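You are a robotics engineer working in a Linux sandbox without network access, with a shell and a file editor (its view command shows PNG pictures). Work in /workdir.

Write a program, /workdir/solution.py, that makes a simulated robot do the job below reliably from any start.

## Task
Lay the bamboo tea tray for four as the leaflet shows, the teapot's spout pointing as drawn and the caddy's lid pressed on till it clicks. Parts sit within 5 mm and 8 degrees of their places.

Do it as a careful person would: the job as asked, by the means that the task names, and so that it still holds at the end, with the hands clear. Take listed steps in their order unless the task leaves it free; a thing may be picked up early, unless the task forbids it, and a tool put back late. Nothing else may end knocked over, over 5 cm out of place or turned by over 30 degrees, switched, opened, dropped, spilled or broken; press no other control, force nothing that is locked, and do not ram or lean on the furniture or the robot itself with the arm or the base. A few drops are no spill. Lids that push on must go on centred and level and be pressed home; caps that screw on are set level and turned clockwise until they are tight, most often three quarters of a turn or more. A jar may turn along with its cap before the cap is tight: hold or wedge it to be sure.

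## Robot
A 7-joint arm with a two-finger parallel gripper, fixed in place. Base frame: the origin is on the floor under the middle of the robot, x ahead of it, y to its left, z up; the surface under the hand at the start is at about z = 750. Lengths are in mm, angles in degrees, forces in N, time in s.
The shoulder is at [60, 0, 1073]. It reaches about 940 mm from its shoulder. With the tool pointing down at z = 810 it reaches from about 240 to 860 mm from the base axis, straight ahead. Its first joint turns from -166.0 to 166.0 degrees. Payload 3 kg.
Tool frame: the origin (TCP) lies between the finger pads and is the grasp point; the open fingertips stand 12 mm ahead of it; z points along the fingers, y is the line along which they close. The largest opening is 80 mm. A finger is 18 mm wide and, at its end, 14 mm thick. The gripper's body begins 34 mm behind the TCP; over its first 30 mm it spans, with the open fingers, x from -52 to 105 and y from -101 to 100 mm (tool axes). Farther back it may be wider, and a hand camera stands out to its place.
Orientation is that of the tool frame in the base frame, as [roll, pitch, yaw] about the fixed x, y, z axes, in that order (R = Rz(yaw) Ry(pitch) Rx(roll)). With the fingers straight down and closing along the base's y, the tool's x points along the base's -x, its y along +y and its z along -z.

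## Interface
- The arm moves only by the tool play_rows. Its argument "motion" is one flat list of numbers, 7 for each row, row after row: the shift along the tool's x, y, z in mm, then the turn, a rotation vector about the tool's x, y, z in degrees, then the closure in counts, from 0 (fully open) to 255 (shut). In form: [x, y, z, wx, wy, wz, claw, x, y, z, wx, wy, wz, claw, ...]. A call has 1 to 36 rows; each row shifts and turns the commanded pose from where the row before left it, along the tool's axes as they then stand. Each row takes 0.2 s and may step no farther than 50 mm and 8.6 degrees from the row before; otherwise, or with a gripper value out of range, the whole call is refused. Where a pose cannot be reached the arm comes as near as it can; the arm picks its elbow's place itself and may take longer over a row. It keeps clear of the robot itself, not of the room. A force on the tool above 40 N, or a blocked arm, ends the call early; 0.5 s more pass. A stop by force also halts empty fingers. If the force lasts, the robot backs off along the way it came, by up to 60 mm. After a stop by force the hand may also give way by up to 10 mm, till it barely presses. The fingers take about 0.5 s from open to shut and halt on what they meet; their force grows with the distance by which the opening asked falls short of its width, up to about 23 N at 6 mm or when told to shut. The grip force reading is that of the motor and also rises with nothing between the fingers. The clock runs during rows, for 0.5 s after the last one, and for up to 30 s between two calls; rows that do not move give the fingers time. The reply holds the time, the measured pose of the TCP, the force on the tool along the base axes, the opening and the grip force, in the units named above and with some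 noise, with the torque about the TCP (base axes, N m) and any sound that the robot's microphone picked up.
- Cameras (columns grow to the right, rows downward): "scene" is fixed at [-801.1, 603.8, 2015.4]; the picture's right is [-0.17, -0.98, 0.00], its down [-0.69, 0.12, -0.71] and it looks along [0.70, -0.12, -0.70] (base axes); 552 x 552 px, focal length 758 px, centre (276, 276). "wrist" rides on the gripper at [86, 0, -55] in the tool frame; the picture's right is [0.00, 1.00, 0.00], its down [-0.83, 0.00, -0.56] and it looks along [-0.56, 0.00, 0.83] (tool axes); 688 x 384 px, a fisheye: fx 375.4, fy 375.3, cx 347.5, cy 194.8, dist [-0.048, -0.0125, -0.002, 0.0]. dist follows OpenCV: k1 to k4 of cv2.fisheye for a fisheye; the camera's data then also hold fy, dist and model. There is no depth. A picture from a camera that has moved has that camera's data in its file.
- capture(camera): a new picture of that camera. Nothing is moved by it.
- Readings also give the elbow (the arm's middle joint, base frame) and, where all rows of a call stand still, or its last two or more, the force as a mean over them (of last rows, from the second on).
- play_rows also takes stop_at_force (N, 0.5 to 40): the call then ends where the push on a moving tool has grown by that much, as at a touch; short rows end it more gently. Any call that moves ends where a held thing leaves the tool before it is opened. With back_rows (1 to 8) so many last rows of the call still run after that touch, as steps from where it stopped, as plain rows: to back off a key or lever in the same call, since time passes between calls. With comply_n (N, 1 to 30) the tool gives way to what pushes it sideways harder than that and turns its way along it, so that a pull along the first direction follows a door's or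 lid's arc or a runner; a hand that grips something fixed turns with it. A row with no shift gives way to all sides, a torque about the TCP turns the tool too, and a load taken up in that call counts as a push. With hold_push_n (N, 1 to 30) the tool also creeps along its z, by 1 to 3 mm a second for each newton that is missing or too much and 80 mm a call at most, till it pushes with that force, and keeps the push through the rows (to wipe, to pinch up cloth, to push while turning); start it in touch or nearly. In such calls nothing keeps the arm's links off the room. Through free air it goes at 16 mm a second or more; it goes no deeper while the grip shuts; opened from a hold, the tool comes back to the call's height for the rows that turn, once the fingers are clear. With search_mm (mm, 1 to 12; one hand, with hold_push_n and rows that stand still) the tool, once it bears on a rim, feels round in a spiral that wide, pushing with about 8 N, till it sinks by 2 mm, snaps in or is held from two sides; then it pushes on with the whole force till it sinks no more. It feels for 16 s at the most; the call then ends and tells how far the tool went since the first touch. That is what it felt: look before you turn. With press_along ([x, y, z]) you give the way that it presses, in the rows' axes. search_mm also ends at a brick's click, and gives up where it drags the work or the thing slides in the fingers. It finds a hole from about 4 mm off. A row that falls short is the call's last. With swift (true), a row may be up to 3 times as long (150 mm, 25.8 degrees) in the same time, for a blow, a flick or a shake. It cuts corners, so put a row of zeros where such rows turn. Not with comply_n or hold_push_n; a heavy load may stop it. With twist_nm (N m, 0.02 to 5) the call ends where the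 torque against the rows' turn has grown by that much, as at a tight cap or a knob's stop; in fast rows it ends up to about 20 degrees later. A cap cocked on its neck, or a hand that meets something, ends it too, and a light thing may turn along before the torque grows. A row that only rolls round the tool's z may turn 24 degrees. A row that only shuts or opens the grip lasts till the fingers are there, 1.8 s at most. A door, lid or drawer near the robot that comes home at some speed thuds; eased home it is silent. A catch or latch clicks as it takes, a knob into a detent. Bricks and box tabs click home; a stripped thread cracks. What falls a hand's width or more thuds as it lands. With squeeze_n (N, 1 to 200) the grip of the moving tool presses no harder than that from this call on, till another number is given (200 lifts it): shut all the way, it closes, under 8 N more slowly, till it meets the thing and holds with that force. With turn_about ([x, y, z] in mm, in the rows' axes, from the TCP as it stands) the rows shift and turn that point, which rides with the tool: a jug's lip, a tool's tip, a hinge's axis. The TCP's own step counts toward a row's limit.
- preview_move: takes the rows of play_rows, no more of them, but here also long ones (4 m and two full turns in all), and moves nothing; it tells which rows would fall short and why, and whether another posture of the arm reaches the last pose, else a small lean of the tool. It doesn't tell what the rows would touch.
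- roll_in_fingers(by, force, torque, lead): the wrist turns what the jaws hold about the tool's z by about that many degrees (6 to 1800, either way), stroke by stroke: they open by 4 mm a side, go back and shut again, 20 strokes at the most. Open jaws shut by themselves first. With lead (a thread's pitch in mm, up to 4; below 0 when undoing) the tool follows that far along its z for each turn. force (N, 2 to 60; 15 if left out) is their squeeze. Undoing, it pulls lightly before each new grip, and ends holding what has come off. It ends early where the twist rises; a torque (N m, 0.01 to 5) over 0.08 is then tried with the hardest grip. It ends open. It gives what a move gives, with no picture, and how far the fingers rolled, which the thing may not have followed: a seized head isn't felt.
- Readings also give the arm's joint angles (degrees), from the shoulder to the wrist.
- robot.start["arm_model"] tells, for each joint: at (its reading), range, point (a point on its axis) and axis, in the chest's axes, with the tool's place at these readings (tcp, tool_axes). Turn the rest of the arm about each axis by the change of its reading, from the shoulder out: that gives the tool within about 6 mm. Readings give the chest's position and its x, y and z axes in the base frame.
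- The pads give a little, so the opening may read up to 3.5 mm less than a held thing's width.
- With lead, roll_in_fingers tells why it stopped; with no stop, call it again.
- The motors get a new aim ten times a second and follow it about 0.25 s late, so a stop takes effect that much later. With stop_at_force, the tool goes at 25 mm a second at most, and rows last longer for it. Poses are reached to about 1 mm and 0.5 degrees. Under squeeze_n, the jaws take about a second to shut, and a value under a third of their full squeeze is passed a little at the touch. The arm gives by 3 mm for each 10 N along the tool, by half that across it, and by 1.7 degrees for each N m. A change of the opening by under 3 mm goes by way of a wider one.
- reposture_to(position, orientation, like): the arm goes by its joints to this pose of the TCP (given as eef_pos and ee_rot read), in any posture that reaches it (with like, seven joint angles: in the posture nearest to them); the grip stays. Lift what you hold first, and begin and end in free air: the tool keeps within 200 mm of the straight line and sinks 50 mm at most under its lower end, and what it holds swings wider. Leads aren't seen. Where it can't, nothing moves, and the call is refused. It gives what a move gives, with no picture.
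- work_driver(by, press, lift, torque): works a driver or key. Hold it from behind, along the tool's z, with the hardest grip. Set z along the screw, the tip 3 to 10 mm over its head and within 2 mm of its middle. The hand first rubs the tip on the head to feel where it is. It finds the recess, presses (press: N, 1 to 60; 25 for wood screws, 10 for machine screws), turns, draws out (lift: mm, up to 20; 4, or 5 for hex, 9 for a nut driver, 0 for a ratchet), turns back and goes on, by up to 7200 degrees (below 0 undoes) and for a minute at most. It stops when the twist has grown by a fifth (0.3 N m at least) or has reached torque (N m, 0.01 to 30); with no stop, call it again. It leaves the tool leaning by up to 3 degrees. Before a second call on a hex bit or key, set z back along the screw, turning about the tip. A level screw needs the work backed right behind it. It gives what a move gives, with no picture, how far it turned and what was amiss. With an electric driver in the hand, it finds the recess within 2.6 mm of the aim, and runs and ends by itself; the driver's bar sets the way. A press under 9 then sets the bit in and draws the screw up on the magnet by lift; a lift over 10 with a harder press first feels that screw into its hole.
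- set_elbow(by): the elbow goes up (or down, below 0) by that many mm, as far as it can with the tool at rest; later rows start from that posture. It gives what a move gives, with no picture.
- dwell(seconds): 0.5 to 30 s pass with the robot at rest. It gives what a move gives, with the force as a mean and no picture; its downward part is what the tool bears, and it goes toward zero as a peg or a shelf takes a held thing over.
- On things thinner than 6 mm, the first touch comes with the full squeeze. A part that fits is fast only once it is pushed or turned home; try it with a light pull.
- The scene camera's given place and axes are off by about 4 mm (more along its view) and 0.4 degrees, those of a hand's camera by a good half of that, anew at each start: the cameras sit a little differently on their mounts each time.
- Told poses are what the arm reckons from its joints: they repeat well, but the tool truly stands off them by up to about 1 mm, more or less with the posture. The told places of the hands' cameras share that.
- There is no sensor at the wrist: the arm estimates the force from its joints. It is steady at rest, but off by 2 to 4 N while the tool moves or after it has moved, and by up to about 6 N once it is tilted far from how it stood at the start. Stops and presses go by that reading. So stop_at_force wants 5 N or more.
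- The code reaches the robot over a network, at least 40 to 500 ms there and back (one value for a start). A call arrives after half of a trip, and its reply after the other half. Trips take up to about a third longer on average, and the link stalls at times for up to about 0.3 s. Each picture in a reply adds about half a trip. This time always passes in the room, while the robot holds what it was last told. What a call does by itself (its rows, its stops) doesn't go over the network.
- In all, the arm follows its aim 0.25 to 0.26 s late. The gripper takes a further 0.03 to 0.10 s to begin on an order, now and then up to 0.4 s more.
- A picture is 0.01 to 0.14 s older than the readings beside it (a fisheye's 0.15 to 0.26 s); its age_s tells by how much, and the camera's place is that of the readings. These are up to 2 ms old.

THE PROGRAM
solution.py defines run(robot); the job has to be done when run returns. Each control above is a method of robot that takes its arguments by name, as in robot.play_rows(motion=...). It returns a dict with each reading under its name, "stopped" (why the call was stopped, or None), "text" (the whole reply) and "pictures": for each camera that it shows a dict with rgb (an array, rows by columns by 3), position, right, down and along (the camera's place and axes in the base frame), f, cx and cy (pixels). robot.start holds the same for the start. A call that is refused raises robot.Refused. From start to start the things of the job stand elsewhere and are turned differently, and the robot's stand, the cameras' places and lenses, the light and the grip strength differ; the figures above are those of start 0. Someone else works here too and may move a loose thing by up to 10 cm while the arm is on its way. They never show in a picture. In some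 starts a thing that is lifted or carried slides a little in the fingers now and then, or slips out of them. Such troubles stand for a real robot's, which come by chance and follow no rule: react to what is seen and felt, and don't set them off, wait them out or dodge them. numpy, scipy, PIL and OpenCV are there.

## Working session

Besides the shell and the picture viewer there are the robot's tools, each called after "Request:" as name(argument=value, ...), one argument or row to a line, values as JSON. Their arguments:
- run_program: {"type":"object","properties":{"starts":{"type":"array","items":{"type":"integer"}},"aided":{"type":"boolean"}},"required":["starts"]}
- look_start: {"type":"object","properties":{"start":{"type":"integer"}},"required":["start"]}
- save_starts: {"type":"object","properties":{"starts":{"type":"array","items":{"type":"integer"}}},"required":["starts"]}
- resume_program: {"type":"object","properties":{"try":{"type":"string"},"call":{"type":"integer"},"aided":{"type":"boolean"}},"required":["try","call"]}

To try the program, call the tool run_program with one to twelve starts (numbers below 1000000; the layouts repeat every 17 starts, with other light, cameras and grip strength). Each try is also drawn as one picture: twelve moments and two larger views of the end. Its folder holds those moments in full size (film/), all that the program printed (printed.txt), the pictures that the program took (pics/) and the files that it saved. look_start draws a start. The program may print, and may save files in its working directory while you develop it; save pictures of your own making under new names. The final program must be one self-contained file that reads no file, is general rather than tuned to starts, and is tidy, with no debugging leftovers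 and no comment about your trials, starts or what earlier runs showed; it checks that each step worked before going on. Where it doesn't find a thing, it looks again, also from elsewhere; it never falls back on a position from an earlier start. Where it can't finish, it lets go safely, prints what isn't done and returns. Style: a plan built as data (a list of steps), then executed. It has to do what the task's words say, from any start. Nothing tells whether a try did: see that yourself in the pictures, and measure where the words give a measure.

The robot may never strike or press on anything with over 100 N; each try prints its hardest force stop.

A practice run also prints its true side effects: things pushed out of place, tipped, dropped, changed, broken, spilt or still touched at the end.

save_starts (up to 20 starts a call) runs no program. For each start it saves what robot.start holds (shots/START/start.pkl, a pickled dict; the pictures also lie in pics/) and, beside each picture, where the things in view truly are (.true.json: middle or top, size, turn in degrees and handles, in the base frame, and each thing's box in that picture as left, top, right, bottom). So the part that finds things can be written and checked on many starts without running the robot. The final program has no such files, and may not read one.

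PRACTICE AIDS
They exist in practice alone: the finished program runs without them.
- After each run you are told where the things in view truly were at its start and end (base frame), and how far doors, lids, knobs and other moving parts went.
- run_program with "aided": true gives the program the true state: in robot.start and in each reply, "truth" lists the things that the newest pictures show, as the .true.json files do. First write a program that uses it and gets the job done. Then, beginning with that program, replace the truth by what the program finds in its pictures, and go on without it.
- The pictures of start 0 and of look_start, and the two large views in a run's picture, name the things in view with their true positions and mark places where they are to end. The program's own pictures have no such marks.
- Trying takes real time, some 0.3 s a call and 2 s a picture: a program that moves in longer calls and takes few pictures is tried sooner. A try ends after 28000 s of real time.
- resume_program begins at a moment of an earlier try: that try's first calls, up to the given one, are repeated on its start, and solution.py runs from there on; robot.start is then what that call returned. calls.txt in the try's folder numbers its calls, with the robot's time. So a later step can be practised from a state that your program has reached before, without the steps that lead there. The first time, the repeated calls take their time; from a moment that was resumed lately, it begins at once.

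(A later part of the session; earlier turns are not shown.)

```bash
cd /workdir; cat src/c_find.py src/d_arm.py
```

```text
# ---------------------------------------------------------------- finding the parts

PART_SEEN = 0.3  # least merit of a part that is really there
FALLEN = 22.0  # a part that leans more than this has to be stood up before it can be laid


@dataclass(eq=False)
class Part:
    kind: Kind
    pose: np.ndarray
    support: float = 0.0  # the share of its outline that lay on edges
    merit: float = 0.0  # that, less the doubt about its colour
    evidence: float = 0.0

    @property
    def foot(self):
        return self.pose[:3, 3]

    @property
    def middle(self):
        return apply(self.pose, UP * self.kind.height / 2)

    @property
    def skin(self):
        return apply(self.pose, self.kind.skin)

    @property
    def fallen(self):
        return lean_of(self.pose) > FALLEN

    def moved(self, frame):
        return replace(self, pose=frame @ self.pose)

    def overlaps(self, other):
        """Whether the two lie over one another, seen from above."""
        return apart(self.middle, other.middle) < 0.75 * (self.kind.radius + other.kind.radius)


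def best_views(views, point, count=4):
    showing = [view for view in views if view.shows(view.project(point + 12 * spokes(4))).all()]
    return sorted(showing, key=lambda view: np.linalg.norm(view.eye - point))[:count]


def colour_of(part, views, others=()):
    """Brightness, red over green and green over blue of the part's swatches, against the table."""
    swatch = (part.kind.shape[1:, :2] + part.kind.shape[:-1, :2])[:4] / 2 if part.fallen else part.kind.swatch
    rings = np.vstack([spokes(24) * r + UP * z for r, z in swatch])
    tones = []
    for view in views:
        points = apply(part.pose, rings[~hidden(part.kind, rings, apply(inverse(part.pose), view.eye), start=2.0)])
        pixels = view.project(points[unobstructed(points, view.eye, others)])
        tones.append(view.sample(view.tone, pixels[view.shows(pixels)]) - view.white)
    red, green, blue = np.vstack(tones).T
    return np.median([(red + green + blue) / 3, red - green, green - blue], axis=1) if len(red) else np.full(3, 9.0)


def colour_doubt(kind, colour):
    """0 for a colour that suits the kind, growing as it strays. Glare and shade change strength more than hue."""
    hue = np.array(kind.colour[1:])
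    strength = np.clip(colour[1:] @ hue / (hue @ hue + 1e-6), 0.55, 1.5)
    stray = np.linalg.norm(colour[1:] - strength * hue)
    return 2 * max(stray - 0.06, 0) + 0.3 * max(abs(colour[0] - kind.colour[0]) - 0.45, 0)


def spout_turned(kind, frame, views, others, trust):
    """The fit, turned about its axis, in which spout and handle lie on clay-coloured pixels, the right way round.

    From in line with them the two look alike; `trust` is the evidence it takes to overrule the frame as given.
    """
    line = tube_lines(kind)[0]
    line = line[np.hypot(line[:, 0], line[:, 1]) > kind.radius + 6]
    yaws = np.arange(0, 360, 2)
    points = np.array([apply(frame @ pose(turn=(0, 0, yaw)), line) for yaw in yaws])
    scores = np.zeros(len(yaws))
    for view in views:
        pixels = view.project(points)
        tone = view.sample(view.tone, pixels) - view.white
        redness = tone[..., 0] - tone[..., 1] - 0.4 * np.maximum(tone[..., 1] - tone[..., 2], 0)
        scores += (np.clip(redness - 0.1, -0.1, 0.1) * view.shows(pixels)).sum(1)
    best = yaws[gaussian_filter1d(scores, 1.5, mode='wrap').argmax()]
    fits = [fit_pose(views, partial(tube_outline, kind), frame @ pose(turn=(0, 0, yaw)), (0.2, 0.2, 0.2, 0.01, 0.01, 5),
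                     trial_grid(*[None] * 5, (8, 0.5)), others) for yaw in (0, best, best + 180)]
    return max(fits, key=lambda fit: fit.support + trust * (fit.pose[:3, 0] @ frame[:3, 0] > 0.95))


def judged(kind, body, views, others, trust):
    """The part that has this fit of its body, with its spout found and its merit."""
    fits = [body]
    if kind.tubes and body.support > 0.25:
        fits.append(spout_turned(kind, body.pose, views, others, trust))
    part = Part(kind, fits[-1].pose, body.support)
    doubt = colour_doubt(kind, colour_of(part, views, others))
    part.merit = body.support - doubt
    part.evidence = sum(evidence(fit.count, fit.support - doubt) for fit in fits)
    return part


def fit_part(guess, views, others=(), span=4.0, rise=0.05, trust=0.25):
    """The part that the views show within `span` of the guess, within about `rise` of its height, leaning like it."""
    views = best_views(views, guess.middle)
    if not views:
        return Part(guess.kind, guess.pose)
    trials = trial_grid((span, 0.5), (span, 0.5), (2, 2) if rise > 1 else None)
    fit = fit_pose(views, partial(body_outline, guess.kind), guess.pose, (10, 10, rise, 0.01, 0.01, 0.01), trials,
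                   others, pivot=pose(guess.foot))
    return judged(guess.kind, fit, views, others, trust)


def fit_freely(guess, views, others=()):
    """The same for a part whose height and lean are not known well."""
    views = best_views(views, guess.middle)
    if not views:
        return Part(guess.kind, guess.pose)
    trials = trial_grid(*[(3, 1.5)] * 3, *[(10, 5)] * 2)
    fit = fit_pose(views, partial(body_outline, guess.kind), guess.pose, (8, 8, 8, 15, 15, 0.01), trials, others,
                   pivot=guess.pose @ pose(UP * guess.kind.height / 2))
    return judged(guess.kind, fit, views, others, 0)


def edge_flow(view, grid):
    """The edges that a view shows on a flat grid, as complex numbers at twice the angle of their normals."""
    pixels = view.project(grid)
    flat = view.sample(view.tone, pixels)
    dx, dy = cv2.Scharr(flat, -1, 1, 0) / 32, cv2.Scharr(flat, -1, 0, 1) / 32
    xx, xy, yy = (dx * dx).sum(2), (dx * dy).sum(2), (dy * dy).sum(2)
    return view.shows(pixels) * (xx - yy + 2j * xy) / (xx + yy + (1.5 * FAINT_EDGE) ** 2)


def level_edges(views, grid):
    """The edges that the views agree on in a level grid; the steeper views count for more."""
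    weights = [view.shows(view.project(grid)) * unit(view.eye - grid)[..., 2] ** 4 for view in views]
    return sum(weight * edge_flow(view, grid) for view, weight in zip(views, weights)) / (sum(weights) + 0.15)


def trace(flow, weight, normal):
    """How well a figure, given by the weights and normal angles of its cells, lies on edges at each place."""
    figure = weight * np.exp(2j * normal) / weight.sum()
    return sum(cv2.filter2D(part(flow).copy(), -1, part(figure).copy(), borderType=cv2.BORDER_CONSTANT)
               for part in (np.real, np.imag))


def rim_spots(rim, views, grid, cell):
    """Places on the grid of feet over which the views show a level circle like this rim, the clearest first."""
    radius, height = rim
    x, y, _ = np.moveaxis(ground_grid(0, [cell * np.ceil(radius / cell + 3)] * 2, cell), -1, 0)
    ring = np.exp(-0.5 * ((np.hypot(x, y) - radius) / 1.3) ** 2)
    score = trace(level_edges(views, grid + UP * height), ring, np.arctan2(y, x))
    peaks = (score == maximum_filter(score, 7)) & (score > 0.12)
    return grid[peaks][np.argsort(-score[peaks])]


def find_parts(wanted, views, area, half, tray):
    """Search a level rectangle of feet round the tray for upright parts of the wanted kinds."""
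    cell = 2.0
    grid = apply(area, ground_grid(0, half, cell))
    spots = {rim: rim_spots(rim, views, grid, cell) for rim in {kind.rim for kind in wanted}}
    candidates = []
    for kind in dict.fromkeys(wanted):
        rough = [Part(kind, pose(foot)) for foot in spots[kind.rim] if outside(tray, TRAY_HALF, foot) > 10][:45]
        rough = [part for part in rough
                 if colour_doubt(kind, colour_of(part, best_views(views, part.middle) or views)) < 0.3]
        candidates += [fit_part(part, views, rise=1.5, trust=0) for part in rough[:12 + 2 * wanted.count(kind)]]
    found, missing = [], list(wanted)
    for part in sorted(candidates, key=lambda part: -part.merit):
        if part.merit > PART_SEEN and part.kind in missing and not any(map(part.overlaps, found)):
            found.append(part)
            missing.remove(part.kind)
    return found


# ---------------------------------------------------------------- finding a part that may lie in any way

SCREEN_CELL = 2.0
SCREEN_REACH = 26  # cells by which a part's middle may lie off the screen's, and its outline off its middle
ATTITUDES = [[pose(turn=lean * hinge) for hinge in spokes(1 + round(19 * np.sin(np.radians(lean))))]
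             for lean in range(0, 181, 18)]


def on_screen(frame, distance, points):
    """Where an eye at this distance along the frame's z sees the points on its x-y plane, in complex cells."""
    x, y, z = np.moveaxis(apply(inverse(frame), points), -1, 0)
    return (x + 1j * y) * distance / (distance - z) / SCREEN_CELL


@lru_cache(maxsize=None)
def silhouette(kind, slant, distance):
    """Points and edge flow of a part's outline on a screen through its middle, seen at this angle from its axis."""
    frame = pose(UP * kind.height / 2, (0, -slant, 0))
    points, tangents = body_outline(kind, apply(frame, UP * distance))
    flat = on_screen(frame, distance, points[::2])
    along = on_screen(frame, distance, (points + 0.1 * tangents)[::2]) - flat
    return flat, -np.exp(2j * np.angle(along))


class Screen:
    """The edges that a view shows round a point, on a plane that faces it, less those of known parts."""

    def __init__(self, view, centre, known):
        self.frame = pose(centre, turn_between(UP, view.eye - centre))
        self.distance = np.linalg.norm(view.eye - centre)
        grid = apply(self.frame, ground_grid(0, [2 * SCREEN_REACH * SCREEN_CELL] * 2, SCREEN_CELL))
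        explained = np.zeros(grid.shape[:2], bool)
        explained[self.cells(on_screen(self.frame, self.distance, known), 2 * SCREEN_REACH)] = True
        flow = gaussian_filter(edge_flow(view, grid) * ~maximum_filter(explained, 3), 0.7).astype(np.complex64)
        self.windows = sliding_window_view(flow, [2 * SCREEN_REACH + 1] * 2)

    @staticmethod
    def cells(flat, reach):
        return tuple(np.clip(np.rint(side), -reach, reach).astype(int) + reach for side in (flat.imag, flat.real))

    def match(self, kind, attitudes, middles):
        """How well the part's outline lies on the edges, for each of its attitudes and each place of its middle."""
        places = self.cells(on_screen(self.frame, self.distance, middles), SCREEN_REACH)
        scores = []
        for attitude in attitudes:
            seen = inverse(self.frame) @ attitude
            points, flow = silhouette(kind, 5 * round(lean_of(seen) / 5), 50 * round(self.distance / 50))
            spin = np.exp(1j * np.radians(bearing(seen[:3, 2])))
            weights = np.conj(flow * spin ** 2).astype(np.complex64) / len(flow)
            scores.append(np.tensordot(weights, self.windows[self.cells(points * spin, SCREEN_REACH)], 1).real[places])
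        return np.array(scores)


def find_stray(kind, views, batches, known):
    """Likely poses of a part, the best first. The batches hold places, near one another, that it might rest on."""
    outlines = {view: np.vstack([np.zeros((0, 3))] + [
        apply(part.pose, part_outline(part.kind, apply(inverse(part.pose), view.eye))[0]) for part in known])
        for view in views}
    centring = pose(-UP * kind.height / 2)
    guesses = []
    for rests in batches:
        centre = rests.mean(0) + UP * 20
        screens = [Screen(view, centre, outlines[view]) for view in best_views(views, centre, 3)]
        for attitudes in ATTITUDES if screens else ():
            middles = rests - UP * apply(attitudes[0] @ centring, kind.skin)[:, 2].min()
            scores = sum(screen.match(kind, attitudes, middles) for screen in screens) / (len(screens) + 0.5)
            guesses += [(row.max(), middles[row.argmax()], attitude) for row, attitude in zip(scores, attitudes)]
    rough = []
    for _, middle, attitude in sorted(guesses, key=lambda guess: -guess[0])[:1500]:
        part = Part(kind, pose(middle) @ attitude @ centring)
        repeats = any(np.linalg.norm(other.middle - middle) < 15 and other.pose[:3, 2] @ attitude[:3, 2] > 0.88
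                      for other in rough)
        if len(rough) < 20 and not repeats and colour_doubt(kind, colour_of(part, best_views(views, middle) or views)) < 0.3:
            rough.append(part)
    fits = [fit_freely(part, views, known) for part in rough]
    return sorted((part for part in fits if all(np.linalg.norm(part.middle - other.middle) > 12 for other in known)),
                  key=lambda part: -part.merit)


# ---------------------------------------------------------------- what else stands on the table

MAT_HALF = (125.0, 170.0)
MAT_RIM_HEIGHT = 11.0
LEAFLET_HALF_WIDTH = 210.0
LEAFLET_LENGTH = 307.0
LEAFLET_SLOPE = 60.0
LEAFLET_TRAYS = (((72, 18), (178, 18), (178, 86), (72, 86)), ((-87, 42), (17, 25), (36, 67), (-69, 80)),
                 ((-197, 216), (-121, 203), (-106, 235), (-185, 248)))  # its three drawings in full colour


def find_mats(views, area, half):
    """Poses of the rimmed mats on which the parts are laid out."""
    cell = 2.5
    grid = apply(area, ground_grid(UP * (TABLE_Z + MAT_RIM_HEIGHT - area[2, 3]), half, cell))
    flow = level_edges(views, grid)
    patch = ground_grid(0, (220, 220), cell)
    yaws, scores = np.arange(-12, 12.5, 1.0), []
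    for yaw in yaws:
        x, y = np.moveaxis(abs(apply(pose(turn=(0, 0, -yaw)), patch)[..., :2]) - MAT_HALF, -1, 0)
        rim = np.exp(-0.5 * ((np.maximum(x, y) + 3) / 2.5) ** 2)
        scores.append(trace(flow, rim, np.radians(yaw + 90 * (y > x))))
    best = np.max(scores, 0)
    peaks = (best == maximum_filter(best, 161)) & (best > 0.4)
    return [pose(place, (0, 0, bearing(area[:3, 0]) + yaw))
            for place, yaw in zip(grid[peaks], yaws[np.argmax(scores, 0)[peaks]])]


def find_leaflet(views, tray):
    """The leaflet's pose (x along its lower edge, z out of its face), from the trays drawn on it."""
    sheet = ground_grid(np.array([0, 130, 0]), (200, 120), 13).reshape(-1, 3)
    drawn = np.array([any(cv2.pointPolygonTest(np.float32(corners), (x, y), False) > 0 for corners in LEAFLET_TRAYS)
                      for x, y, _ in sheet])
    used = (sheet[:, 1] < 105) | ((sheet[:, 0] < -90) & (sheet[:, 1] > 180))
    sheet, pattern = sheet[used], drawn[used] - drawn[used].mean()

    def standing(x, y, yaw):
        return tray @ pose((x, y, -TRAY_HEIGHT), (0, 0, yaw)) @ pose(turn=(LEAFLET_SLOPE, 0, 0))

    best = np.array([0.0, 230.0, 0.0])
    for spans in (((168, 14), (98, 14), (20, 5)), ((12, 3), (12, 3), (4, 1))):
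        trials = best + trial_grid(*spans)[:, :3]
        points = np.array([apply(standing(*trial), sheet) for trial in trials])
        votes, count = np.zeros((2,) + points.shape[:2])
        for view in views:
            pixels = view.project(points)
            shown = view.shows(pixels)
            votes += shown * (np.clip(view.sample(view.yellow, pixels), 0.1, 0.35) - 0.2)
            count += shown
        best = trials[(votes / (count + 0.5) @ pattern).argmax()]
    return standing(*best)


# ---------------------------------------------------------------- the arm

FULL_OPENING = 80.0
FINGERS_DOWN = pose(turn=(0, 180, 0))
MAX_ROWS = 36
TURN_PACE = 8.3  # degrees a row


def eased(rows):
    """Shares of a way that takes so many rows at full speed, with a soft start and end."""
    count = int(np.ceil(max(rows, 1)))
    speeds = np.convolve(np.ones(count), np.ones(min(count, 3)))
    return np.cumsum(speeds) / speeds.sum()


def hand_pose(position, heading, tilt=0.0):
    """Fingers down, the camera looking towards the heading; tilt leans the fingers that way too."""
    return pose(position, (0, 0, heading)) @ pose(turn=(0, -tilt, 0)) @ FINGERS_DOWN


def heading_of(tool):
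    return bearing(tool[:3, 1]) - 90


def look_pose(target, heading, tilt, distance):
    """The hand pose that shows the target in the middle of what the fingers leave free of the picture."""
    tool = hand_pose((0, 0, 0), heading, tilt)
    return pose(target - apply(tool @ NOMINAL_MOUNT, distance * unit(np.array([0, -0.12, 1])))) @ tool


class Arm:
    """Moves in poses of the base frame, and keeps the latest readings."""

    def __init__(self, robot):
        self.robot = robot
        self.shoulder = np.add(robot.start['chest position'], robot.start['arm_model']['point'][0])
        self.claw = 0.0
        self.clicks = 0
        self.rests = []
        self.note(robot.start)
        self.aim = self.tool

    def note(self, reply):
        self.reply = reply
        self.tool = pose(reply['eef_pos'], Rotation.from_euler('xyz', reply['ee_rot'], True).as_rotvec(True))
        self.opening = reply['opening']
        return self.listen(reply)

    def listen(self, reply):
        self.clicks += bool(re.search('heard:.*(snap|click)', reply['text']))
        return reply

    @property
    def position(self):
        return self.tool[:3, 3]

    def outward(self, point):
        return bearing(point[:2] - self.shoulder[:2])

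    def high_pose(self, heading, tilt=0.0):
        """An easy pose well over everything on the table."""
        return hand_pose(apply(pose(self.shoulder, (0, 0, heading)), (430, 0, 10)), heading, tilt)

    def stretch(self, tool):
        """Distance from the shoulder to the wrist at this pose."""
        x, y, z = apply(inverse(tool), self.shoulder)
        return float(np.hypot(z + 207, np.hypot(x, y) - 88))

    def twist(self, tool):
        """How far the last joint turns the hand from looking outward."""
        return wrap(heading_of(tool) - self.outward(tool[:3, 3]), -135)

    def reaches(self, tool, spare=0.0):
        return 235 + spare < self.stretch(tool) < 716 - 2 * spare and -112 + spare < self.twist(tool) < 202 - spare

    def turning(self, start, goal):
        """The degrees by which the hand turns, the way its joint allows, and its orientation at any share of them."""
        a, b = start[:3, 3], goal[:3, 3]
        swing = self.twist(goal) - self.twist(start) + wrap(self.outward(b) - self.outward(a))
        lean = turn_of(inverse(pose(turn=(0, 0, swing)) @ start) @ goal)
        return (abs(swing) + np.linalg.norm(lean),
                lambda share: pose(turn=(0, 0, share * swing)) @ pose(-a) @ start @ pose(turn=share * lean))

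    def path(self, start, goal, pace):
        """Poses, a row apart, along a straight line."""
        a, b = start[:3, 3], goal[:3, 3]
        degrees, orientation = self.turning(start, goal)
        return [pose(a + share * (b - a)) @ orientation(share)
                for share in eased(max(np.linalg.norm(b - a) / pace, degrees / TURN_PACE))]

    def play(self, poses, **options):
        """Go through the poses. False if the call was stopped."""
        line, rows = [self.aim, *poses], []
        for start, goal in zip(line, poses):
            shift = inverse(start) @ goal
            rows += [*shift[:3, 3], *turn_of(shift), self.claw]
        reply = self.note(self.robot.play_rows(motion=[float(value) for value in rows], **options))
        if not reply['stopped']:
            self.aim = poses[-1]
        elif "on the row's line" in reply['text']:
            passed = [tool for start, goal in zip(line, poses) for tool in self.path(start, goal, 0.2)]
            self.aim = min(passed, key=lambda tool: np.linalg.norm(tool[:3, 3] - self.position))
        else:
            self.aim, self.rests = self.tool, []
        return not reply['stopped']

    def follow(self, poses, rest=False, **options):
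        """Go through any number of poses, a row apart; `rest` is for a halt in free air. False if stopped."""
        poses = poses + poses[-1:] * rest
        arrived = all(self.play(poses[k:k + MAX_ROWS], **options) for k in range(0, len(poses), MAX_ROWS))
        if arrived and rest:
            self.reckon()
        return arrived

    def move(self, goal, pace=45.0, **options):
        """Go straight to the goal, at so many millimetres a row. False if stopped."""
        return self.follow(self.path(self.aim, goal, pace), **options)

    def reckon(self):
        """Rows are relative, so errors would add up: lay the aims of the latest halts over the poses measured there."""
        marks = np.vstack([np.zeros(3), 100 * np.eye(3)])
        latest = apply(self.aim, marks), apply(self.tool, marks)
        self.rests = self.rests[-11:] * bool(abs(np.subtract(*latest)).max() < 2) + [latest]
        aimed, measured = (np.vstack(rows) for rows in zip(*self.rests))
        turn = Rotation.align_vectors(measured - measured.mean(0), aimed - aimed.mean(0))[0]
        fix = pose(measured.mean(0), turn.as_rotvec(True)) @ pose(-aimed.mean(0))
        self.aim = fix @ self.aim
        self.rests = [(apply(fix, aimed), measured) for aimed, measured in self.rests]

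    def set_opening(self, opening):
        """The fingers go to this opening with the next move."""
        self.claw = float(np.clip(255 * (1 - opening / FULL_OPENING), 0, 255))

    def fingers(self, opening):
        self.set_opening(opening)
        self.play([self.aim] * 2)

    @property
    def contorted(self):
        return abs(self.reply['joint angles'][2]) > 50

    def straighten(self):
        """Bring the elbow back over the line from shoulder to hand. For a high pose only."""
        like = [self.outward(self.position), -15, 0, 135, 0, 60, 0]
        angles = Rotation.from_matrix(self.aim[:3, :3]).as_euler('xyz', True)
        self.note(self.robot.reposture_to(position=self.aim[:3, 3].tolist(), orientation=angles.tolist(), like=like))
        self.aim, self.rests = self.tool, []
```

```bash
cd /workdir; cat src/e_room.py
```

```text
# ---------------------------------------------------------------- keeping clear

PAD_CENTRE = 6.0  # ahead of the TCP
FINGER_TIP = 12.0
PALM = -31.0
FRONT_EDGE = -200.0  # the tray's y up to which the table surely reaches


def hand_points(opening):
    """Points on those sides of the fingers and of the rest of the hand that could meet something."""
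    gap = opening / 2
    fingers = [(x, side * (gap + y), z) for side in (-1, 1) for x in (-9, 0, 9)
               for y, z in ((0, 12), (7, 12), (14, 12), (15, -6), (21, -14), (27, -22))]
    body = [(x, y, z) for y in np.linspace(-101, 101, 21)
            for x, z in ((-22, -35), (0, -35), (22, -35), (-31, -62), (31, -62), (-32, -100), (32, -100))]
    body += product((-52, -38), (-30, -15, 0, 15, 30), (-38, -70))
    body += product((70, 84, 98, 110), (-18, 0, 18), (-40, -80))
    body += [58 * spoke + UP * z for spoke in spokes(12) for z in (-115, -170, -230, -290)]
    return np.array(fingers, float), np.array(body, float)


def gap_to_block(aside, above):
    """Distance from an upright block, given the distances from its side and its top; below 0 inside."""
    return np.hypot(np.maximum(aside, 0), np.maximum(above, 0)) + np.minimum(np.maximum(aside, above), 0)


def pillars(part):
    """(middle, radius, height of the top) of upright cylinders that together cover a part."""
    if lean_of(part.pose) > 3:
        return [(part.middle, np.linalg.norm((part.skin - part.middle)[:, :2], axis=1).max(), part.skin[:, 2].max())]
    line, _, radii = tube_lines(part.kind, 8.0)
    return ([(part.middle, r, part.foot[2] + z) for r, z in part.kind.tiers]
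            + [(at, r, at[2] + r) for at, r in zip(apply(part.pose, line), radii)])


@dataclass
class Room:
    """What is known of the things on the table."""
    tray: np.ndarray
    leaflet: np.ndarray
    mats: list
    loose: list
    laid: dict = field(default_factory=dict)

    def parts(self, but=None):
        return [part for part in (*self.loose, *self.laid.values()) if part is not but]

    def missing(self):
        """The kinds of the parts whose whereabouts are not known, one entry for each part."""
        wanted = Counter(step.kind for step in STEP_OF.values())
        return list((wanted - Counter(part.kind for part in self.parts())).elements())

    def move_tray(self, tray):
        for part in self.laid.values():
            part.pose = tray @ inverse(self.tray) @ part.pose
        self.tray = tray

    def floor_at(self, points):
        """Height of the tray's top, a mat or the table, whichever lies under the points."""
        on_mat = np.any([outside(mat, MAT_HALF, points) < 0 for mat in self.mats], 0)
        return np.where(outside(self.tray, TRAY_HALF, points) < 0, self.tray[2, 3], TABLE_Z + MAT_HEIGHT * on_mat)

    def blocks(self, points, but=None, tray=True):
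        """For the mats' rims, the tray and the parts near the points: how far aside these lie, and the top's height."""
        for mat in self.mats:
            yield abs(outside(mat, MAT_HALF, points) + 4) - 5, mat[2, 3]
        if tray:
            yield outside(self.tray, TRAY_HALF, points), self.tray[2, 3]
        for part in self.parts(but):
            if np.linalg.norm(points[..., :2] - part.middle[:2], axis=-1).min() < 130:
                for middle, radius, top in pillars(part):
                    yield np.linalg.norm(points[..., :2] - middle[:2], axis=-1) - radius, top

    def relief(self, points, margin=0.0):
        """The height of the highest thing within the margin of each point, the leaflet apart."""
        return np.max([self.floor_at(points)] + [top * (aside < margin) for aside, top in self.blocks(points)], 0)

    def skyline(self, points, margin=0.0):
        """The same with the leaflet."""
        x, _, z = np.moveaxis(apply(inverse(self.leaflet), points * (1, 1, 0) + UP * TABLE_Z), -1, 0)
        slope = np.radians(LEAFLET_SLOPE)
        sheet = np.clip((margin + 4 - z) / np.cos(slope), 0, LEAFLET_LENGTH * np.sin(slope))
        return np.maximum(self.relief(points, margin), TABLE_Z + sheet * (abs(x) < LEAFLET_HALF_WIDTH + margin + 4))

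    def clearance(self, points, but=None, tray=True):
        """The least distance of the points from the leaflet and the blocks. Heights are known best, and count double."""
        x, y, z = apply(inverse(self.leaflet), points).T
        gaps = [gap_to_block(aside, 2 * (points[:, 2] - top)) for aside, top in self.blocks(points, but, tray)]
        return float(np.min(gaps + [gap_to_block(np.maximum(abs(x) - LEAFLET_HALF_WIDTH, y - LEAFLET_LENGTH), z) - 4]))

    def hand_clearance(self, tool, width, opening, part=None):
        """The clearance of a hand whose fingers go between the width of a part and this opening."""
        fingers, body = (apply(tool, points) for points in hand_points(opening))
        fingers = np.vstack([fingers, apply(tool, hand_points(width)[0])])
        on_tray = outside(self.tray, TRAY_HALF, tool[:3, 3]) < 0
        return min(self.clearance(fingers, part, tray=not on_tray), self.clearance(body, part),
                   2 * (body[:, 2] - self.floor_at(body)).min())

    def place_of(self, step):
        """The pose that the step's part is to have; the tray's x is that of the teapot with its spout to the left."""
        if step.onto in RECESSES:
            x, y, _ = RECESSES[step.onto]
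            return self.tray @ pose((x, y, -RECESS_DEPTH))
        base, lowest = self.laid[step.onto], step
        while lowest.onto not in RECESSES:
            lowest = STEP_OF[lowest.onto]
        inward = (self.place_of(lowest)[:3, 3] - base.foot) * (1, 1, 0)
        inward = unit(inward) * min(np.linalg.norm(inward), step.slack)
        return pose(base.foot + inward + UP * step.rise, (0, 0, bearing(self.tray[:3, 0])))

    def sits(self, part, step, within):
        """Whether the part is within so many millimetres, and half as many degrees again, of the step's place."""
        off = inverse(self.place_of(step)) @ part.pose
        turn = abs(bearing(off[:3, 0])) if part.kind.tubes else 0
        return max(np.hypot(*off[:2, 3]), abs(off[2, 3]), max(turn, lean_of(off)) / 1.5) < within

    def resting_places(self, kind, centre, half):
        """Batches of points in a rectangle that could lie under a part's middle, level with its lowest point."""
        for corner in ground_grid(0, half, 60).reshape(-1, 3):
            flat = ground_grid(centre * (1, 1, 0) + self.tray[:3, :3] @ corner, (34, 34), 2).reshape(-1, 3)
            heights = np.arange(TABLE_Z, TABLE_Z + 140, 3)[:, None]
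            possible = (heights > self.floor_at(flat) - 5) & (heights < self.relief(flat, kind.radius / 2) + 3)
            points = flat + heights[..., None] * UP
            yield from (points[k:k + 10][possible[k:k + 10]] for k in range(0, len(heights), 10)
                        if possible[k:k + 10].any())


# ---------------------------------------------------------------- choosing a way

WAY_MARGIN = 16.0
WAY_HEADROOM = 12.0


def hand_and_load(opening, held):
    return np.vstack(hand_points(FULL_OPENING) if held is None else (*hand_points(opening), held.skin))


def smoothest_track(arm, room, kind, start, goal):
    """Corners of a track that keeps a carried part over even ground, and off other parts as far as may be."""
    cell = 10.0
    grid = ground_grid((start + goal) / 2, abs(goal - start)[:2] / 2 + 100, cell)
    x, y, _ = np.moveaxis(ground_grid(0, (60, 60), cell), -1, 0)
    ground, round_it = room.skyline(grid), np.hypot(x, y) < kind.radius + 14
    uneven = maximum_filter(ground, footprint=round_it) + maximum_filter(-ground, footprint=round_it)
    reach = np.linalg.norm((grid - arm.shoulder)[..., :2], axis=-1)
    astray = np.maximum(abs(reach - 490) - 190, FRONT_EDGE + kind.radius - apply(inverse(room.tray), grid)[..., 1])
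    risk = 1 + (uneven / 12) ** 2 + np.maximum(astray, 0) / 5

    nodes = np.vstack([start, goal, grid[::3, ::3].reshape(-1, 3)])[:, :2]
    lengths = np.linalg.norm(nodes[:, None] - nodes, axis=-1)
    a, b = np.nonzero(lengths < 240)
    samples = nodes[a] + np.linspace(0, 1, 24)[:, None, None] * (nodes[b] - nodes[a])
    columns, rows = np.moveaxis(np.rint((samples - grid[0, 0, :2]) / cell).astype(int), -1, 0)
    costs = np.zeros_like(lengths)
    costs[a, b] = lengths[a, b] * risk[rows, columns].mean(0) + 25
    onward, track = dijkstra(costs, indices=1, return_predecessors=True)[1], [0]
    while track[-1] != 1:
        track.append(onward[track[-1]])
    return nodes[track]


def way_along(arm, room, held, goal, corners, haste, pace):
    """Poses, a row apart, that bring the hand to the goal along a track, as low as it keeps clear of everything.

    The hand has turned when 1 / haste of the track is behind it. An empty hand stays over the tallest part.
    """
    points, centre = hand_and_load(arm.opening, held), np.zeros(3) if held is None else held.middle
    degrees, orientation = arm.turning(arm.aim, goal)
    lengths = np.cumsum([0, *np.linalg.norm(np.diff(corners, axis=0), axis=1) + 1e-6])

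    def tool_at(share, height=0.0):
        x, y = (np.interp(share * lengths[-1], lengths, column) for column in corners.T)
        tool = pose((x, y, 0)) @ orientation(min(haste * share, 1)) @ pose(-centre)
        return raised(tool, height - tool[2, 3])

    shares = np.linspace(0, 1, haste * int(max(lengths[-1] / 8 / haste, degrees / 5) + 1) + 1)
    swept = np.array([apply(tool_at(share), points) for share in shares])
    ground = room.skyline(swept, WAY_MARGIN)
    if held is None:
        ground = np.maximum(ground, room.floor_at(swept) + PITCHER.height)
    needed = (ground - swept[..., 2]).max(1) + WAY_HEADROOM * (2 if held is not None and held.kind.grip_r else 1)
    direct = arm.aim[2, 3] + shares * (goal[2, 3] - arm.aim[2, 3])
    needed = np.maximum(needed, direct * ((shares % 1 == 0) | (held is None)))
    steps = np.arange(len(shares))
    heights = (needed - 7 * abs(steps[:, None] - steps)).max(1)

    rows = np.maximum(np.hypot(np.diff(shares) * lengths[-1], np.diff(heights)) / pace,
                      np.diff(np.minimum(haste * shares, 1)) * degrees / TURN_PACE)
    rows = np.cumsum([0, *rows + 1e-6])
    level = [tool_at(np.interp(row, rows, shares), np.interp(row, rows, heights)) for row in rows[-1] * eased(rows[-1])]
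    return arm.path(arm.aim, tool_at(0, heights[0]), pace) + level + arm.path(level[-1], goal, pace)


def choose_way(arm, room, held, goal):
    """The way to the goal: straight for an empty hand, low and over even ground for a part, as china is carried."""
    if held is None:
        return way_along(arm, room, held, goal, np.array([arm.aim[:2, 3], goal[:2, 3]]), 1, 45)
    ends = np.array([apply(tool, held.middle) for tool in (arm.aim, goal)])
    track = smoothest_track(arm, room, held.kind, *ends)
    ways = [way_along(arm, room, held, goal, track, haste, 26) for haste in (1, 2, 4)]
    ways.sort(key=lambda way: np.mean([tool[2, 3] for tool in way]))
    ways.append(way_along(arm, room, held, goal, ends[:, :2], 1, 26))
    return next((way for way in ways if all(map(arm.reaches, way))), ways[-1])


# ---------------------------------------------------------------- choosing a grip


@dataclass
class Grip:
    hand: np.ndarray  # the tool's pose in the part's frame
    width: float

    @property
    def spread(self):
        """The opening with which the fingers come to the part."""
        return min(self.width + 12, FULL_OPENING)

    @property
    def slack(self):
        """The opening with which they leave it."""
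        return min(self.width + 8, FULL_OPENING)


def upright_grips(part):
    """(cost, hand pose) of the ways to hold a part that stands on its foot."""
    kind = part.kind
    for turn, tilt, side in product(np.arange(0, 360, 7.5), (10, *range(0, -50, -5)), (1, -1) if kind.grip_r else (1,)):
        dip = PAD_CENTRE * np.cos(np.radians(tilt)) + 9 * np.sin(np.radians(abs(tilt)))
        pads = apply(hand_pose((0, 0, 0), turn), (0, side * kind.grip_r, FINGER_TIP - kind.grip_z - dip))
        tool = part.pose @ hand_pose(pads, turn, tilt) @ pose(turn=(side * kind.grip_roll, 0, 0))
        yield abs(tilt) / 2.5 + 30 * abs(tool[2, 1]), tool @ pose(-UP * PAD_CENTRE)


def fallen_grips(part, width):
    """The same for one that has fallen over; what costs most is the lean with which it would have to be let go."""
    axis = part.pose[:3, 2]
    for turn, tilt, waist in product(range(0, 360, 15), range(-65, 50, 5), part.kind.waists):
        pads = apply(part.pose, UP * waist)
        tool = hand_pose(pads, bearing(axis) + turn, tilt) @ pose(-UP * PAD_CENTRE)
        askew = turn_between(tool[:3, 1], tool[:3, 1] - (tool[:3, 1] @ axis) * axis)
        if np.linalg.norm(askew) < 10:
            tool = turned_about(pads, askew, tool)
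            lean = lean_of(stance(part.moved(inverse(tool)), width))
            yield lean / 1.5 + abs(tilt) / 20 + np.linalg.norm(askew) / 3, tool


def stance(held, width):
    """The most upright pose, resting on z = 0, in which the hand can set a part down without meeting the floor."""
    fingers, body = (apply(inverse(held.pose), points) for points in hand_points(width + 8))
    leans = np.array(sorted(np.arange(-180, 180, 2.5), key=abs))[:, None] * inverse(held.pose)[:3, 1]
    ups = Rotation.from_rotvec(leans, degrees=True).as_matrix()[:, 2]
    skin, fingers, body = ((points @ ups.T).min(0) for points in (held.kind.skin, fingers, body))
    best = np.argmax((fingers > skin + 1) & (body > skin + 3)) if held.kind.waists else 0
    return pose(-UP * skin[best], leans[best])


def choose_release(arm, room, held, grip, place, spare=0.0, yaws=None):
    """(merit, hand pose) of the best way to set a part down on a place, held as it is. The pose may be None."""
    options = []
    for yaw in yaws or ([0] if held.kind.tubes else range(0, 360, 10)):
        tool = turned_about(apply(place, UP * held.kind.height / 2), UP * yaw, place) @ inverse(held.pose)
        if arm.reaches(tool, spare):
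            gap = room.hand_clearance(tool, grip.width, grip.slack)
            options.append((min(gap, 4) * 3 + min(gap, 14) - abs(arm.twist(tool)) / 40, tool))
    return max(options, key=lambda option: option[0], default=(-np.inf, None))


def choose_parking(arm, room, held, grip):
    """The hand pose, or None, that sets the held part down on a free spot of the table, as upright as may be."""
    spots = apply(room.tray, ground_grid(np.array([0, FRONT_EDGE + 160, 0]), (400, 120), 20).reshape(-1, 3))
    free = np.min([aside for aside, _ in room.blocks(spots)], 0) - held.kind.radius
    merits = np.minimum(free, 20) + np.minimum(free, 60) / 4 - np.linalg.norm(spots - arm.position, axis=1) / 40
    standing, options = stance(held, grip.width), []
    standing = pose(-apply(standing, UP * held.kind.height / 2) * (1, 1, 0)) @ standing
    for _ in range(12):
        spot = spots[merits.argmax()]
        place = pose((*spot[:2], room.floor_at(spot))) @ standing
        merit, tool = choose_release(arm, room, held, grip, place, 12, range(0, 360, 20))
        options.append((merit + merits.max() - 20 * (not arm.reaches(hand_pose(spot, arm.outward(spot)), 15)), tool))
        merits[np.linalg.norm(spots - spot, axis=1) < 50] = -np.inf
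    return max(options, key=lambda option: option[0])[1]


def choose_grip(arm, room, part, place, shunned):
    """The reachable grip that keeps best clear of other things and lets the part be set on the place, if one is given.

    Hand poses like the shunned ones come last. None if there is no grip.
    """
    kind = part.kind
    width = 2 * kind.radius + 1 if part.fallen else kind.width
    options = []
    for cost, tool in fallen_grips(part, width) if part.fallen else upright_grips(part):
        tips = apply(tool, hand_points(width + 6)[0])[:, 2].min() - room.floor_at(part.middle)
        off_spout = np.degrees(np.arcsin(min(abs(tool[:3, 1] @ part.pose[:3, 0]), 1))) if kind.tubes else 0
        cost += off_spout / 10 + abs(arm.twist(tool)) / 60 + max(arm.stretch(tool) - 700, 0) / 2
        cost += 15 * sum(apart(tool[:3, 3], other[:3, 3]) < 15 and abs(tool[:3, 1] @ other[:3, 1]) > 0.9
                         and tool[:3, 2] @ other[:3, 2] > 0.95 for other in shunned)
        for lift in {0} if kind.grip_r else {max(least - tips, 0) for least in (2, 9)}:
            lifted = raised(tool, lift)
            if off_spout <= 45 and arm.reaches(lifted, 1) and apply(inverse(lifted), part.skin)[:, 2].min() > PALM:
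                options.append((cost + lift, lifted))
    best = (-np.inf, None)
    for cost, tool in sorted(options, key=lambda option: option[0]):
        if 27 - cost < best[0]:
            break
        grip = Grip(inverse(part.pose) @ tool, width)
        gap = room.hand_clearance(tool, width, grip.spread, part)
        merit = min(gap, 0) * 10 + min(gap, 3) * 5 + min(gap, 12) - cost
        if merit > best[0] and gap > -6 and (
                place is None or choose_release(arm, room, part.moved(inverse(tool)), grip, place, 5)[0] > 0):
            best = (merit, grip)
    return best[1]
```

```bash
cd /workdir; cat src/f_job.py | head -420
```

```text
# ---------------------------------------------------------------- the job

CALIBRATION_LOOKS = ((0, -15, 340), (-85, 0, 220), (0, 8, 210), (85, 0, 220))  # turn, tilt, distance
SURVEY_SPOTS = ((-300, 110), (-470, -30), (-290, -140), (0, -170), (290, -130), (470, -20), (330, 150))
SURVEY_HALF = (660, 340)
LOOK_HEIGHT = 120.0
SEATED = 2.2  # a part that lands higher than this over its place stands on an edge
SEATING_ROUNDS = (np.zeros((1, 3)), np.vstack([np.zeros(3), 0.9 * spokes(3), -1.6 * spokes(5), np.zeros(3)]))
DISH_DIP = 4.5  # degrees by which the dish goes in far edge first, so that the outer finger clears the tray
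WITHIN = 2.6  # of its place, for a part to count as laid
LAID_SEEN = 0.2  # least support of a part that is where it is expected
STRAY_SEEN = 0.36  # least merit, from close by, of a part that is where it was not expected
ATTEMPTS = 4
ROUNDS = 3


class Setback(Exception):
    """Something did not go as it should."""


class Stuck(Setback):
    """A setback that trying again at once would not mend."""


class Job:
    def __init__(self, robot):
        self.robot = robot
        self.arm = Arm(robot)
        self.mount = NOMINAL_MOUNT
        self.room = None
        self.held = None  # a Part, with its pose in the tool frame
        self.grip = None
        self.failed_grips = []  # hand poses
        self.clicks_before = {}  # for each kind, the clicks that had been heard when it was last taken

    # ---- moving

    def follow(self, poses, **options):
        if not self.arm.follow(poses, **options):
            raise Setback(f"the arm was stopped on its way ({self.arm.reply['stopped']})")

    def go(self, goal, pace=45.0, **options):
        self.follow(self.arm.path(self.arm.aim, goal, pace), **options)

    def travel(self, goal):
        self.follow(choose_way(self.arm, self.room, self.held, goal), rest=True)

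    def holding(self):
        return self.held is not None and self.arm.opening > self.grip.width / 3

    def lower(self, goal, pace, force):
        """Go down slowly, to the goal or till something is met. Gives the height that is left."""
        self.arm.move(goal, pace, stop_at_force=force)
        if self.held is not None and not self.holding():
            raise Setback(f'the {self.held.kind.name} slipped out')
        return self.arm.position[2] - goal[2, 3]

    def cleared(self, tool, margin):
        """The pose, raised as far as the open hand needs to keep this margin."""
        points = apply(tool, hand_and_load(FULL_OPENING, None))
        return raised(tool, max((self.room.skyline(points, margin) + margin - points[:, 2]).max(), 0))

    def withdraw(self):
        self.travel(self.cleared(self.arm.high_pose(self.arm.outward(self.arm.position)), WAY_MARGIN))

    # ---- looking

    def look(self):
        picture = self.arm.listen(self.robot.capture(camera='wrist'))['pictures']['wrist']
        return View(picture, self.arm.tool, self.arm.opening, self.mount)

    def look_from(self, tool):
        self.arm.set_opening(FULL_OPENING)
        self.travel(self.cleared(tool, WAY_MARGIN))
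        return self.look()

    def overview_pose(self, target, distance=330.0):
        """A reachable pose that looks at the target as nearly from above as may be."""
        outward = unit((target - self.arm.shoulder) * (1, 1, 0))
        target = target + outward * max(330 - apart(target, self.arm.shoulder), 0)
        for shortfall, tilt in product(range(0, 400, 50), range(-20, 25, 5)):
            tool = look_pose(target - shortfall * outward, bearing(outward), tilt, distance)
            if self.arm.stretch(tool) < 670:
                break
        return tool

    def close_views(self, target):
        """Pictures of the target from close by and from three sides."""
        arm, views = self.arm, []
        for side in (-1, 0, 1):
            tools = [look_pose(target, arm.outward(target) + side * turn, tilt, 190)
                     for turn, tilt in product((85, 55, 30), (0, -20, 20, -40, 35))]
            tools = [tool for tool in (self.cleared(tool, WAY_MARGIN) for tool in tools) if arm.reaches(tool, 8)]
            views += [self.look_from(tool) for tool in tools[:1]]
        return views

    def locate_tray(self, load=()):
        arm = self.arm
        tray, first = find_tray(self.look(), load), arm.outward(arm.position)
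        for swing in (0, -35, -70, -35, 35, 70, 105):
            if tray is None:
                self.go(arm.high_pose(np.clip(first + swing, -120, 120), -12), rest=True)
                tray = find_tray(self.look(), load)
        if tray is None:
            raise Setback('the tray was not found')
        return tray

    def survey(self):
        """Find the tray, calibrate the camera on it, then find everything round it."""
        arm = self.arm
        tray, views = self.locate_tray(), []
        middle = apply(tray, (0, -25, 0))
        for turn, tilt, distance in CALIBRATION_LOOKS:
            self.go(look_pose(middle, arm.outward(middle) + turn, tilt, distance), rest=True)
            views.append(self.look())
        self.go(self.overview_pose(middle))
        tray, mount, support = calibrate(views, fit_tray(views[:1], tray).pose, NOMINAL_MOUNT)
        if support < TRAY_SEEN:
            raise Setback('the pictures of the tray do not agree')
        self.mount = mount
        for x, y in SURVEY_SPOTS:
            self.go(self.overview_pose(apply(tray, (x, y, -20))), rest=True)
            views.append(self.look())
        area = tray @ pose((0, 20, MAT_HEIGHT / 2 - TRAY_HEIGHT))
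        self.room = Room(tray, find_leaflet(views, tray), find_mats(views, area, SURVEY_HALF),
                         find_parts([step.kind for step in STEP_OF.values()], views, area, SURVEY_HALF, tray))
        for part in self.room.loose:
            part.pose = raised(part.pose, self.room.floor_at(part.foot) - part.foot[2])

    def refit(self, part, views, span):
        """Measure a loose part anew. False if it is no longer there."""
        found = fit_part(part, views, self.room.parts(part), span)
        if found.merit > PART_SEEN:
            part.pose = found.pose
        return found.merit > PART_SEEN

    def follow_tray(self, view):
        """Bring the tray's pose up to date. False if it is nowhere near where it was."""
        others = self.room.parts() + ([self.held.moved(view.tool)] if self.held else [])
        tray, support, _ = fit_tray([view], self.room.tray, others)
        if support > TRAY_SEEN:
            self.room.move_tray(tray)
        return support > TRAY_SEEN

    # ---- searching

    def examine(self, guess):
        """The part that close views show about where the guess is, or None."""
        room, kind = self.room, guess.kind
        views = self.close_views(guess.middle)
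        rests = (*guess.middle[:2], guess.skin[:, 2].min()) + trial_grid((14, 2), (14, 2), (12, 2))[:, :3]
        rests = rests[rests[:, 2] > room.floor_at(rests) - RECESS_DEPTH - 2]
        fits = find_stray(kind, views, [rests] * bool(len(rests)), room.parts()) + [fit_freely(guess, views, room.parts())]
        part = max(fits, key=lambda part: part.merit)
        if lean_of(part.pose) < 3:
            part.pose = turned_about(part.middle, turn_between(part.pose[:3, 2], UP), part.pose)
        sink = room.floor_at(part.middle) - part.skin[:, 2].min()
        part.pose = raised(part.pose, sink * (abs(sink) < 2))
        return part if part.merit > STRAY_SEEN else None

    def take_stock(self, spots, centre, half):
        """Look at the spots, and bring up to date what is known of the loose parts in a rectangle round the centre."""
        room = self.room
        views = [self.look_from(self.overview_pose(spot)) for spot in spots]
        for part in list(room.loose):
            if outside(pose(centre, turn_of(room.tray)), half, part.foot) < 0 and best_views(views, part.middle):
                if not self.refit(part, views, 5):
                    room.loose.remove(part)
        for kind in room.missing():
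            places = [Part(kind, room.place_of(step)) for step in STEP_OF.values() if step.kind is kind and self.due(step)]
            guesses = find_stray(kind, views, room.resting_places(kind, centre, half), room.parts())
            guesses += [fit_freely(part, views, room.parts()) for part in places]
            for _ in range(3):
                guess = max(guesses, key=lambda part: part.merit, default=None)
                if guess is None or guess.merit < PART_SEEN:
                    break
                part = self.examine(guess)
                room.loose += [part] if part else []
                guesses = [] if part else [other for other in guesses if not other.overlaps(guess)]

    def search_round(self, point):
        centre = np.array([*point[:2], TABLE_Z + 20])
        spots = apply(pose(centre, UP * self.arm.outward(centre)), ((30, -90, 0), (-70, 0, 0), (30, 90, 0)))
        self.take_stock(spots, centre, (150, 150))

    def search_everywhere(self):
        tray = self.room.tray
        spots = [apply(tray, (x, y, -20)) for x, y in (*SURVEY_SPOTS, (90, 40), (-90, 40))]
        self.take_stock(spots, tray[:3, 3], SURVEY_HALF)

    # ---- taking a part

    def take(self, part, place=None):
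        """Pick the part up, in a way that lets it be set on the place."""
        arm, room, kind = self.arm, self.room, part.kind
        if arm.contorted:
            self.withdraw()
            arm.straighten()
        grip = choose_grip(arm, room, part, place, self.failed_grips)
        if grip is None:
            raise Stuck(f'the {kind.name} cannot be got at')
        far = self.look_from(part.pose @ grip.hand @ pose(-UP * LOOK_HEIGHT))
        if not self.refit(part, [far], 6):
            raise Setback(f'the {kind.name} is not where it was')
        over = part.skin[:, 2].max() - apply(part.pose @ grip.hand, hand_points(grip.spread)[0])[:, 2].min()
        self.go(self.cleared(raised(part.pose @ grip.hand, over + 22), 4), 25, rest=True)
        near = self.look()
        if not (self.refit(part, [near], 2) and self.refit(part, [far, near], 1)):
            raise Setback(f'the {kind.name} has just been moved')
        goal = part.pose @ grip.hand
        self.failed_grips.append(goal)
        arm.fingers(grip.spread)
        self.go(raised(goal, over + 5), 10, rest=True)
        if self.lower(goal, 3, 8) > 2.5:
            raise Setback(f'the fingers met something at the {kind.name}')
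        arm.fingers(0)
        if not grip.width - 7 < arm.opening < grip.width + 1.2:
            raise Setback(f'the fingers shut on {arm.opening:.0f} mm, not on the {kind.name} alone')
        self.failed_grips.pop()
        self.held, self.grip = part.moved(inverse(arm.tool)), grip
        self.held.pose[1, 3] = inverse(grip.hand)[1, 3]
        self.clicks_before[kind] = arm.clicks
        room.loose.remove(part)
        self.go(raised(arm.aim, 45 if kind.grip_r else 12), 5)
        if kind.grip_r:
            self.see_held(self.look())

    def see_held(self, view):
        """Measure how the part lies in the fingers, where it may have slid, swung or rolled."""
        held, kind = self.held, self.held.kind
        if not self.holding():
            raise Setback(f'the {kind.name} slipped out')
        pads = view.tool @ pose(UP * (FINGER_TIP if kind.grip_r else PAD_CENTRE))

        def fit(swing, slide, roll):
            spread = (slide / 3, 0.5, slide / 3, 0.5 + roll / 4, slide / 2, 2 if roll or kind.tubes else 0.3)
            trials = trial_grid((slide, slide / 8), (1, 1), (slide, slide / 8), (roll, 1.5), (4, 2))
            guess = turned_about(pads[:3, 3], swing * pads[:3, 1], view.tool @ held.pose)
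            found, support = fit_pose([view], partial(part_outline, kind), guess, spread, trials, pivot=pads)
            return support - slide / 80 - roll / 250, found

        sag = 15 if kind.grip_r else 0
        fits = [fit(0, 2, sag), fit(0, 2, 15)] + [fit(swing, 9, sag) for swing in range(-24, 25, 8)]
        held.merit, found = max(fits, key=lambda fit: fit[0])
        if held.merit > PART_SEEN:
            held.pose = inverse(view.tool) @ found

    # ---- setting it down

    def release_pose(self, place):
        """The hand pose, near its present heading, that stands the held part on the place."""
        held, kind = self.held.pose, self.held.kind
        if not kind.tubes:
            place = pose(place[:3, 3], (0, 0, bearing((self.arm.aim @ held)[:3, 0])))
        goal = place @ inverse(held)
        if kind.grip_r:
            away = unit((place[:3, 3] - goal[:3, 3]) * (1, 1, 0))
            goal = turned_about(place[:3, 3] + away * kind.profile[1][0], DISH_DIP * np.cross(UP, away), goal)
        return goal

    def hover_pose(self, goal, height):
        """The pose over the goal with the held part's lowest point at this height."""
        return raised(goal, height - self.held.moved(goal).skin[:, 2].min())

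    def seat(self, place, brim, tries):
        """Lower the held part past the brim on to its place, at each of the tries till it sinks home.

        Gives the height over its place at which it stands.
        """
        goal, proud = self.release_pose(place), None
        beyond = 0.5 if self.held.kind.grip_r else 6
        self.go(self.hover_pose(goal, brim + 5), 5, rest=True)
        if brim > place[2, 3] + 15:
            self.lower(raised(goal, 8), 2, 8)
        for aside in tries:
            aimed = pose(aside) @ goal
            if proud is not None:
                self.go(raised(aimed, proud + 2.5), 2)
            proud = self.lower(raised(aimed, -beyond), 1, 6) - beyond
            if proud < SEATED:
                break
        return proud

    def let_go(self):
        """Open the fingers without leaning on anything, and draw them up clear of the part."""
        arm, part = self.arm, self.held.moved(self.arm.tool)
        tips = apply(arm.tool, hand_points(self.grip.slack)[0])[:, 2].min()
        arm.move(raised(arm.aim, max(arm.position[2] - arm.aim[2, 3], 0) + max(1 + self.room.floor_at(part.middle) - tips, 0)))
        arm.fingers(self.grip.slack)
        self.held = None
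        way = part.skin[:, 2].max() - tips + 8
        self.go(arm.aim @ pose(-UP * way) if part.kind.grip_r else raised(arm.aim, way), 6)
        self.go(raised(arm.aim, 20))
        return part

    def set_down(self, step):
        arm, room = self.arm, self.room
        depth = RECESS_DEPTH if step.onto in RECESSES else room.laid[step.onto].kind.height - step.rise
        for tries in SEATING_ROUNDS:
            place = room.place_of(step)
            goal = choose_release(arm, room, self.held, self.grip, place)[1]
            if goal is None:
                raise Setback(f'the {step.kind.name} cannot be brought to its place as it is held')
            self.travel(self.hover_pose(goal, place[2, 3] + depth + 20))
            view = self.look()
            self.see_held(view)
            if not self.follow_tray(view):
                raise Setback('the tray is not where it was')
            place = room.place_of(step)
            proud = self.seat(place, place[2, 3] + depth, tries)
            if proud < SEATED:
                break
        if not -4.5 < proud < 5.5:
            raise Setback(f'the {step.kind.name} came to rest {proud:.0f} mm over its place')
        self.let_go()

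    def park(self):
        """Set the held part down on a free spot of the table, as upright as may be, and see how it stands."""
        for first in (True, False):
            goal = choose_parking(self.arm, self.room, self.held, self.grip)
            if goal is None:
                raise Setback(f'there is no room to set the {self.held.kind.name} down')
            self.travel(raised(goal, 20 if first else 12))
            if first:
                self.see_held(self.look())
        self.lower(raised(goal, -6), 1.5, 6)
        part = self.examine(self.let_go())
        self.room.loose += [part] if part else []

    # ---- the steps

    def done(self, step):
        clicked = self.arm.clicks > self.clicks_before.get(step.kind, 0)
        return step.part in self.room.laid and (step.action == 'lay' or clicked)

    def due(self, step):
        """Whether the step is not done, but all that it builds on is."""
        return not self.done(step) and (step.onto if step.action == 'lay' else step.part) in (*RECESSES, *self.room.laid)

    def fetch(self, step):
        """The step's part, once it stands on its foot and nothing lies on it or on its place."""
        room = self.room
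        for _ in range(8):
            for search in (partial(self.search_round, self.arm.position), self.search_everywhere):
                if step.kind in room.missing():
                    search()
            target = Part(step.kind, room.place_of(step))
            parts = [part for part in room.loose if part.kind is step.kind]
            if not parts:
                raise Stuck(f'the {step.kind.name} was not found')
            part = min(parts, key=lambda part: apart(part.foot, target.foot) + 1000 * part.fallen)
            in_the_way = [other for other in room.loose if other is not part and (
                other.overlaps(target) or other.overlaps(part) and other.middle[2] > part.middle[2])]
            if room.sits(part, step, 2) or not (in_the_way or part.fallen):
                return part
            self.take(max(in_the_way, key=lambda other: other.middle[2], default=part))
            self.park()
        raise Stuck(f'the {step.kind.name} could not be stood up')

    def confirm(self, step):
        """Look at the step's place, from the side of the spout if there is one. Enter its part as laid if it is."""
        room = self.room
        place = room.place_of(step)
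        heading = bearing(place[:3, 1]) if step.kind.tubes else self.arm.outward(place[:3, 3])
        view = self.look_from(hand_pose(place[:3, 3] + UP * (step.kind.height + LOOK_HEIGHT), heading))
        return self.follow_tray(view) and self.enter(step, [view])

    def enter(self, step, views):
        room = self.room
        part = fit_part(Part(step.kind, room.place_of(step)), views, room.parts(), 8, trust=0.08)
        if part.support > LAID_SEEN and room.sits(part, step, WITHIN):
            room.laid[step.part] = part
        return step.part in room.laid

    def lay(self, step):
        """Bring the step's part to its place, and see that it sits there."""
        part = self.fetch(step)
        if self.room.sits(part, step, 2):
            self.room.loose.remove(part)
        else:
            self.take(part, self.room.place_of(step))
            self.set_down(step)
        if not self.confirm(step):
            raise Setback(f'the {step.kind.name} does not sit on its place')

    def press(self, step):
        """Press the lid home with the fingertips, harder if need be, till it clicks."""
        arm, room = self.arm, self.room
        middle = room.place_of(step)[:3, 3] + UP * (step.kind.height + FINGER_TIP)
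        top = hand_pose(middle, bearing(room.tray[:3, 1]))
        arm.fingers(16)
        self.travel(raised(top, 8))
        self.lower(raised(top, -17), 1, 18)
        if not self.done(step):
            self.lower(raised(arm.aim, -12), 1, 14)
        self.go(raised(top, 10), 4)
        if not self.done(step):
            del room.laid[step.part]
            raise Setback(f'the {step.kind.name} did not click')

    def inspect(self):
        """Look the tray over, and strike from the laid parts those that no longer sit on their places."""
        room = self.room
        views = [self.look_from(self.overview_pose(apply(room.tray, (x, -10, 20)), 250)) for x in (80, -80)]
        if not all(map(self.follow_tray, views)):
            room.move_tray(self.locate_tray([part.moved(inverse(room.tray)) for part in room.laid.values()]))
        for step in reversed(STEP_OF.values()):
            if step.part in room.laid and not any(STEP_OF[part].onto == step.part for part in room.laid):
                del room.laid[step.part]
                if not (self.enter(step, views) or self.confirm(step)):
                    print(f'The {step.part} is no longer on its place.')

    # ---- setbacks

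    def free_hand(self):
        """Let go where the hand is: lower what it holds till that rests on something, open, and rise."""
        arm = self.arm
        if self.holding():
```

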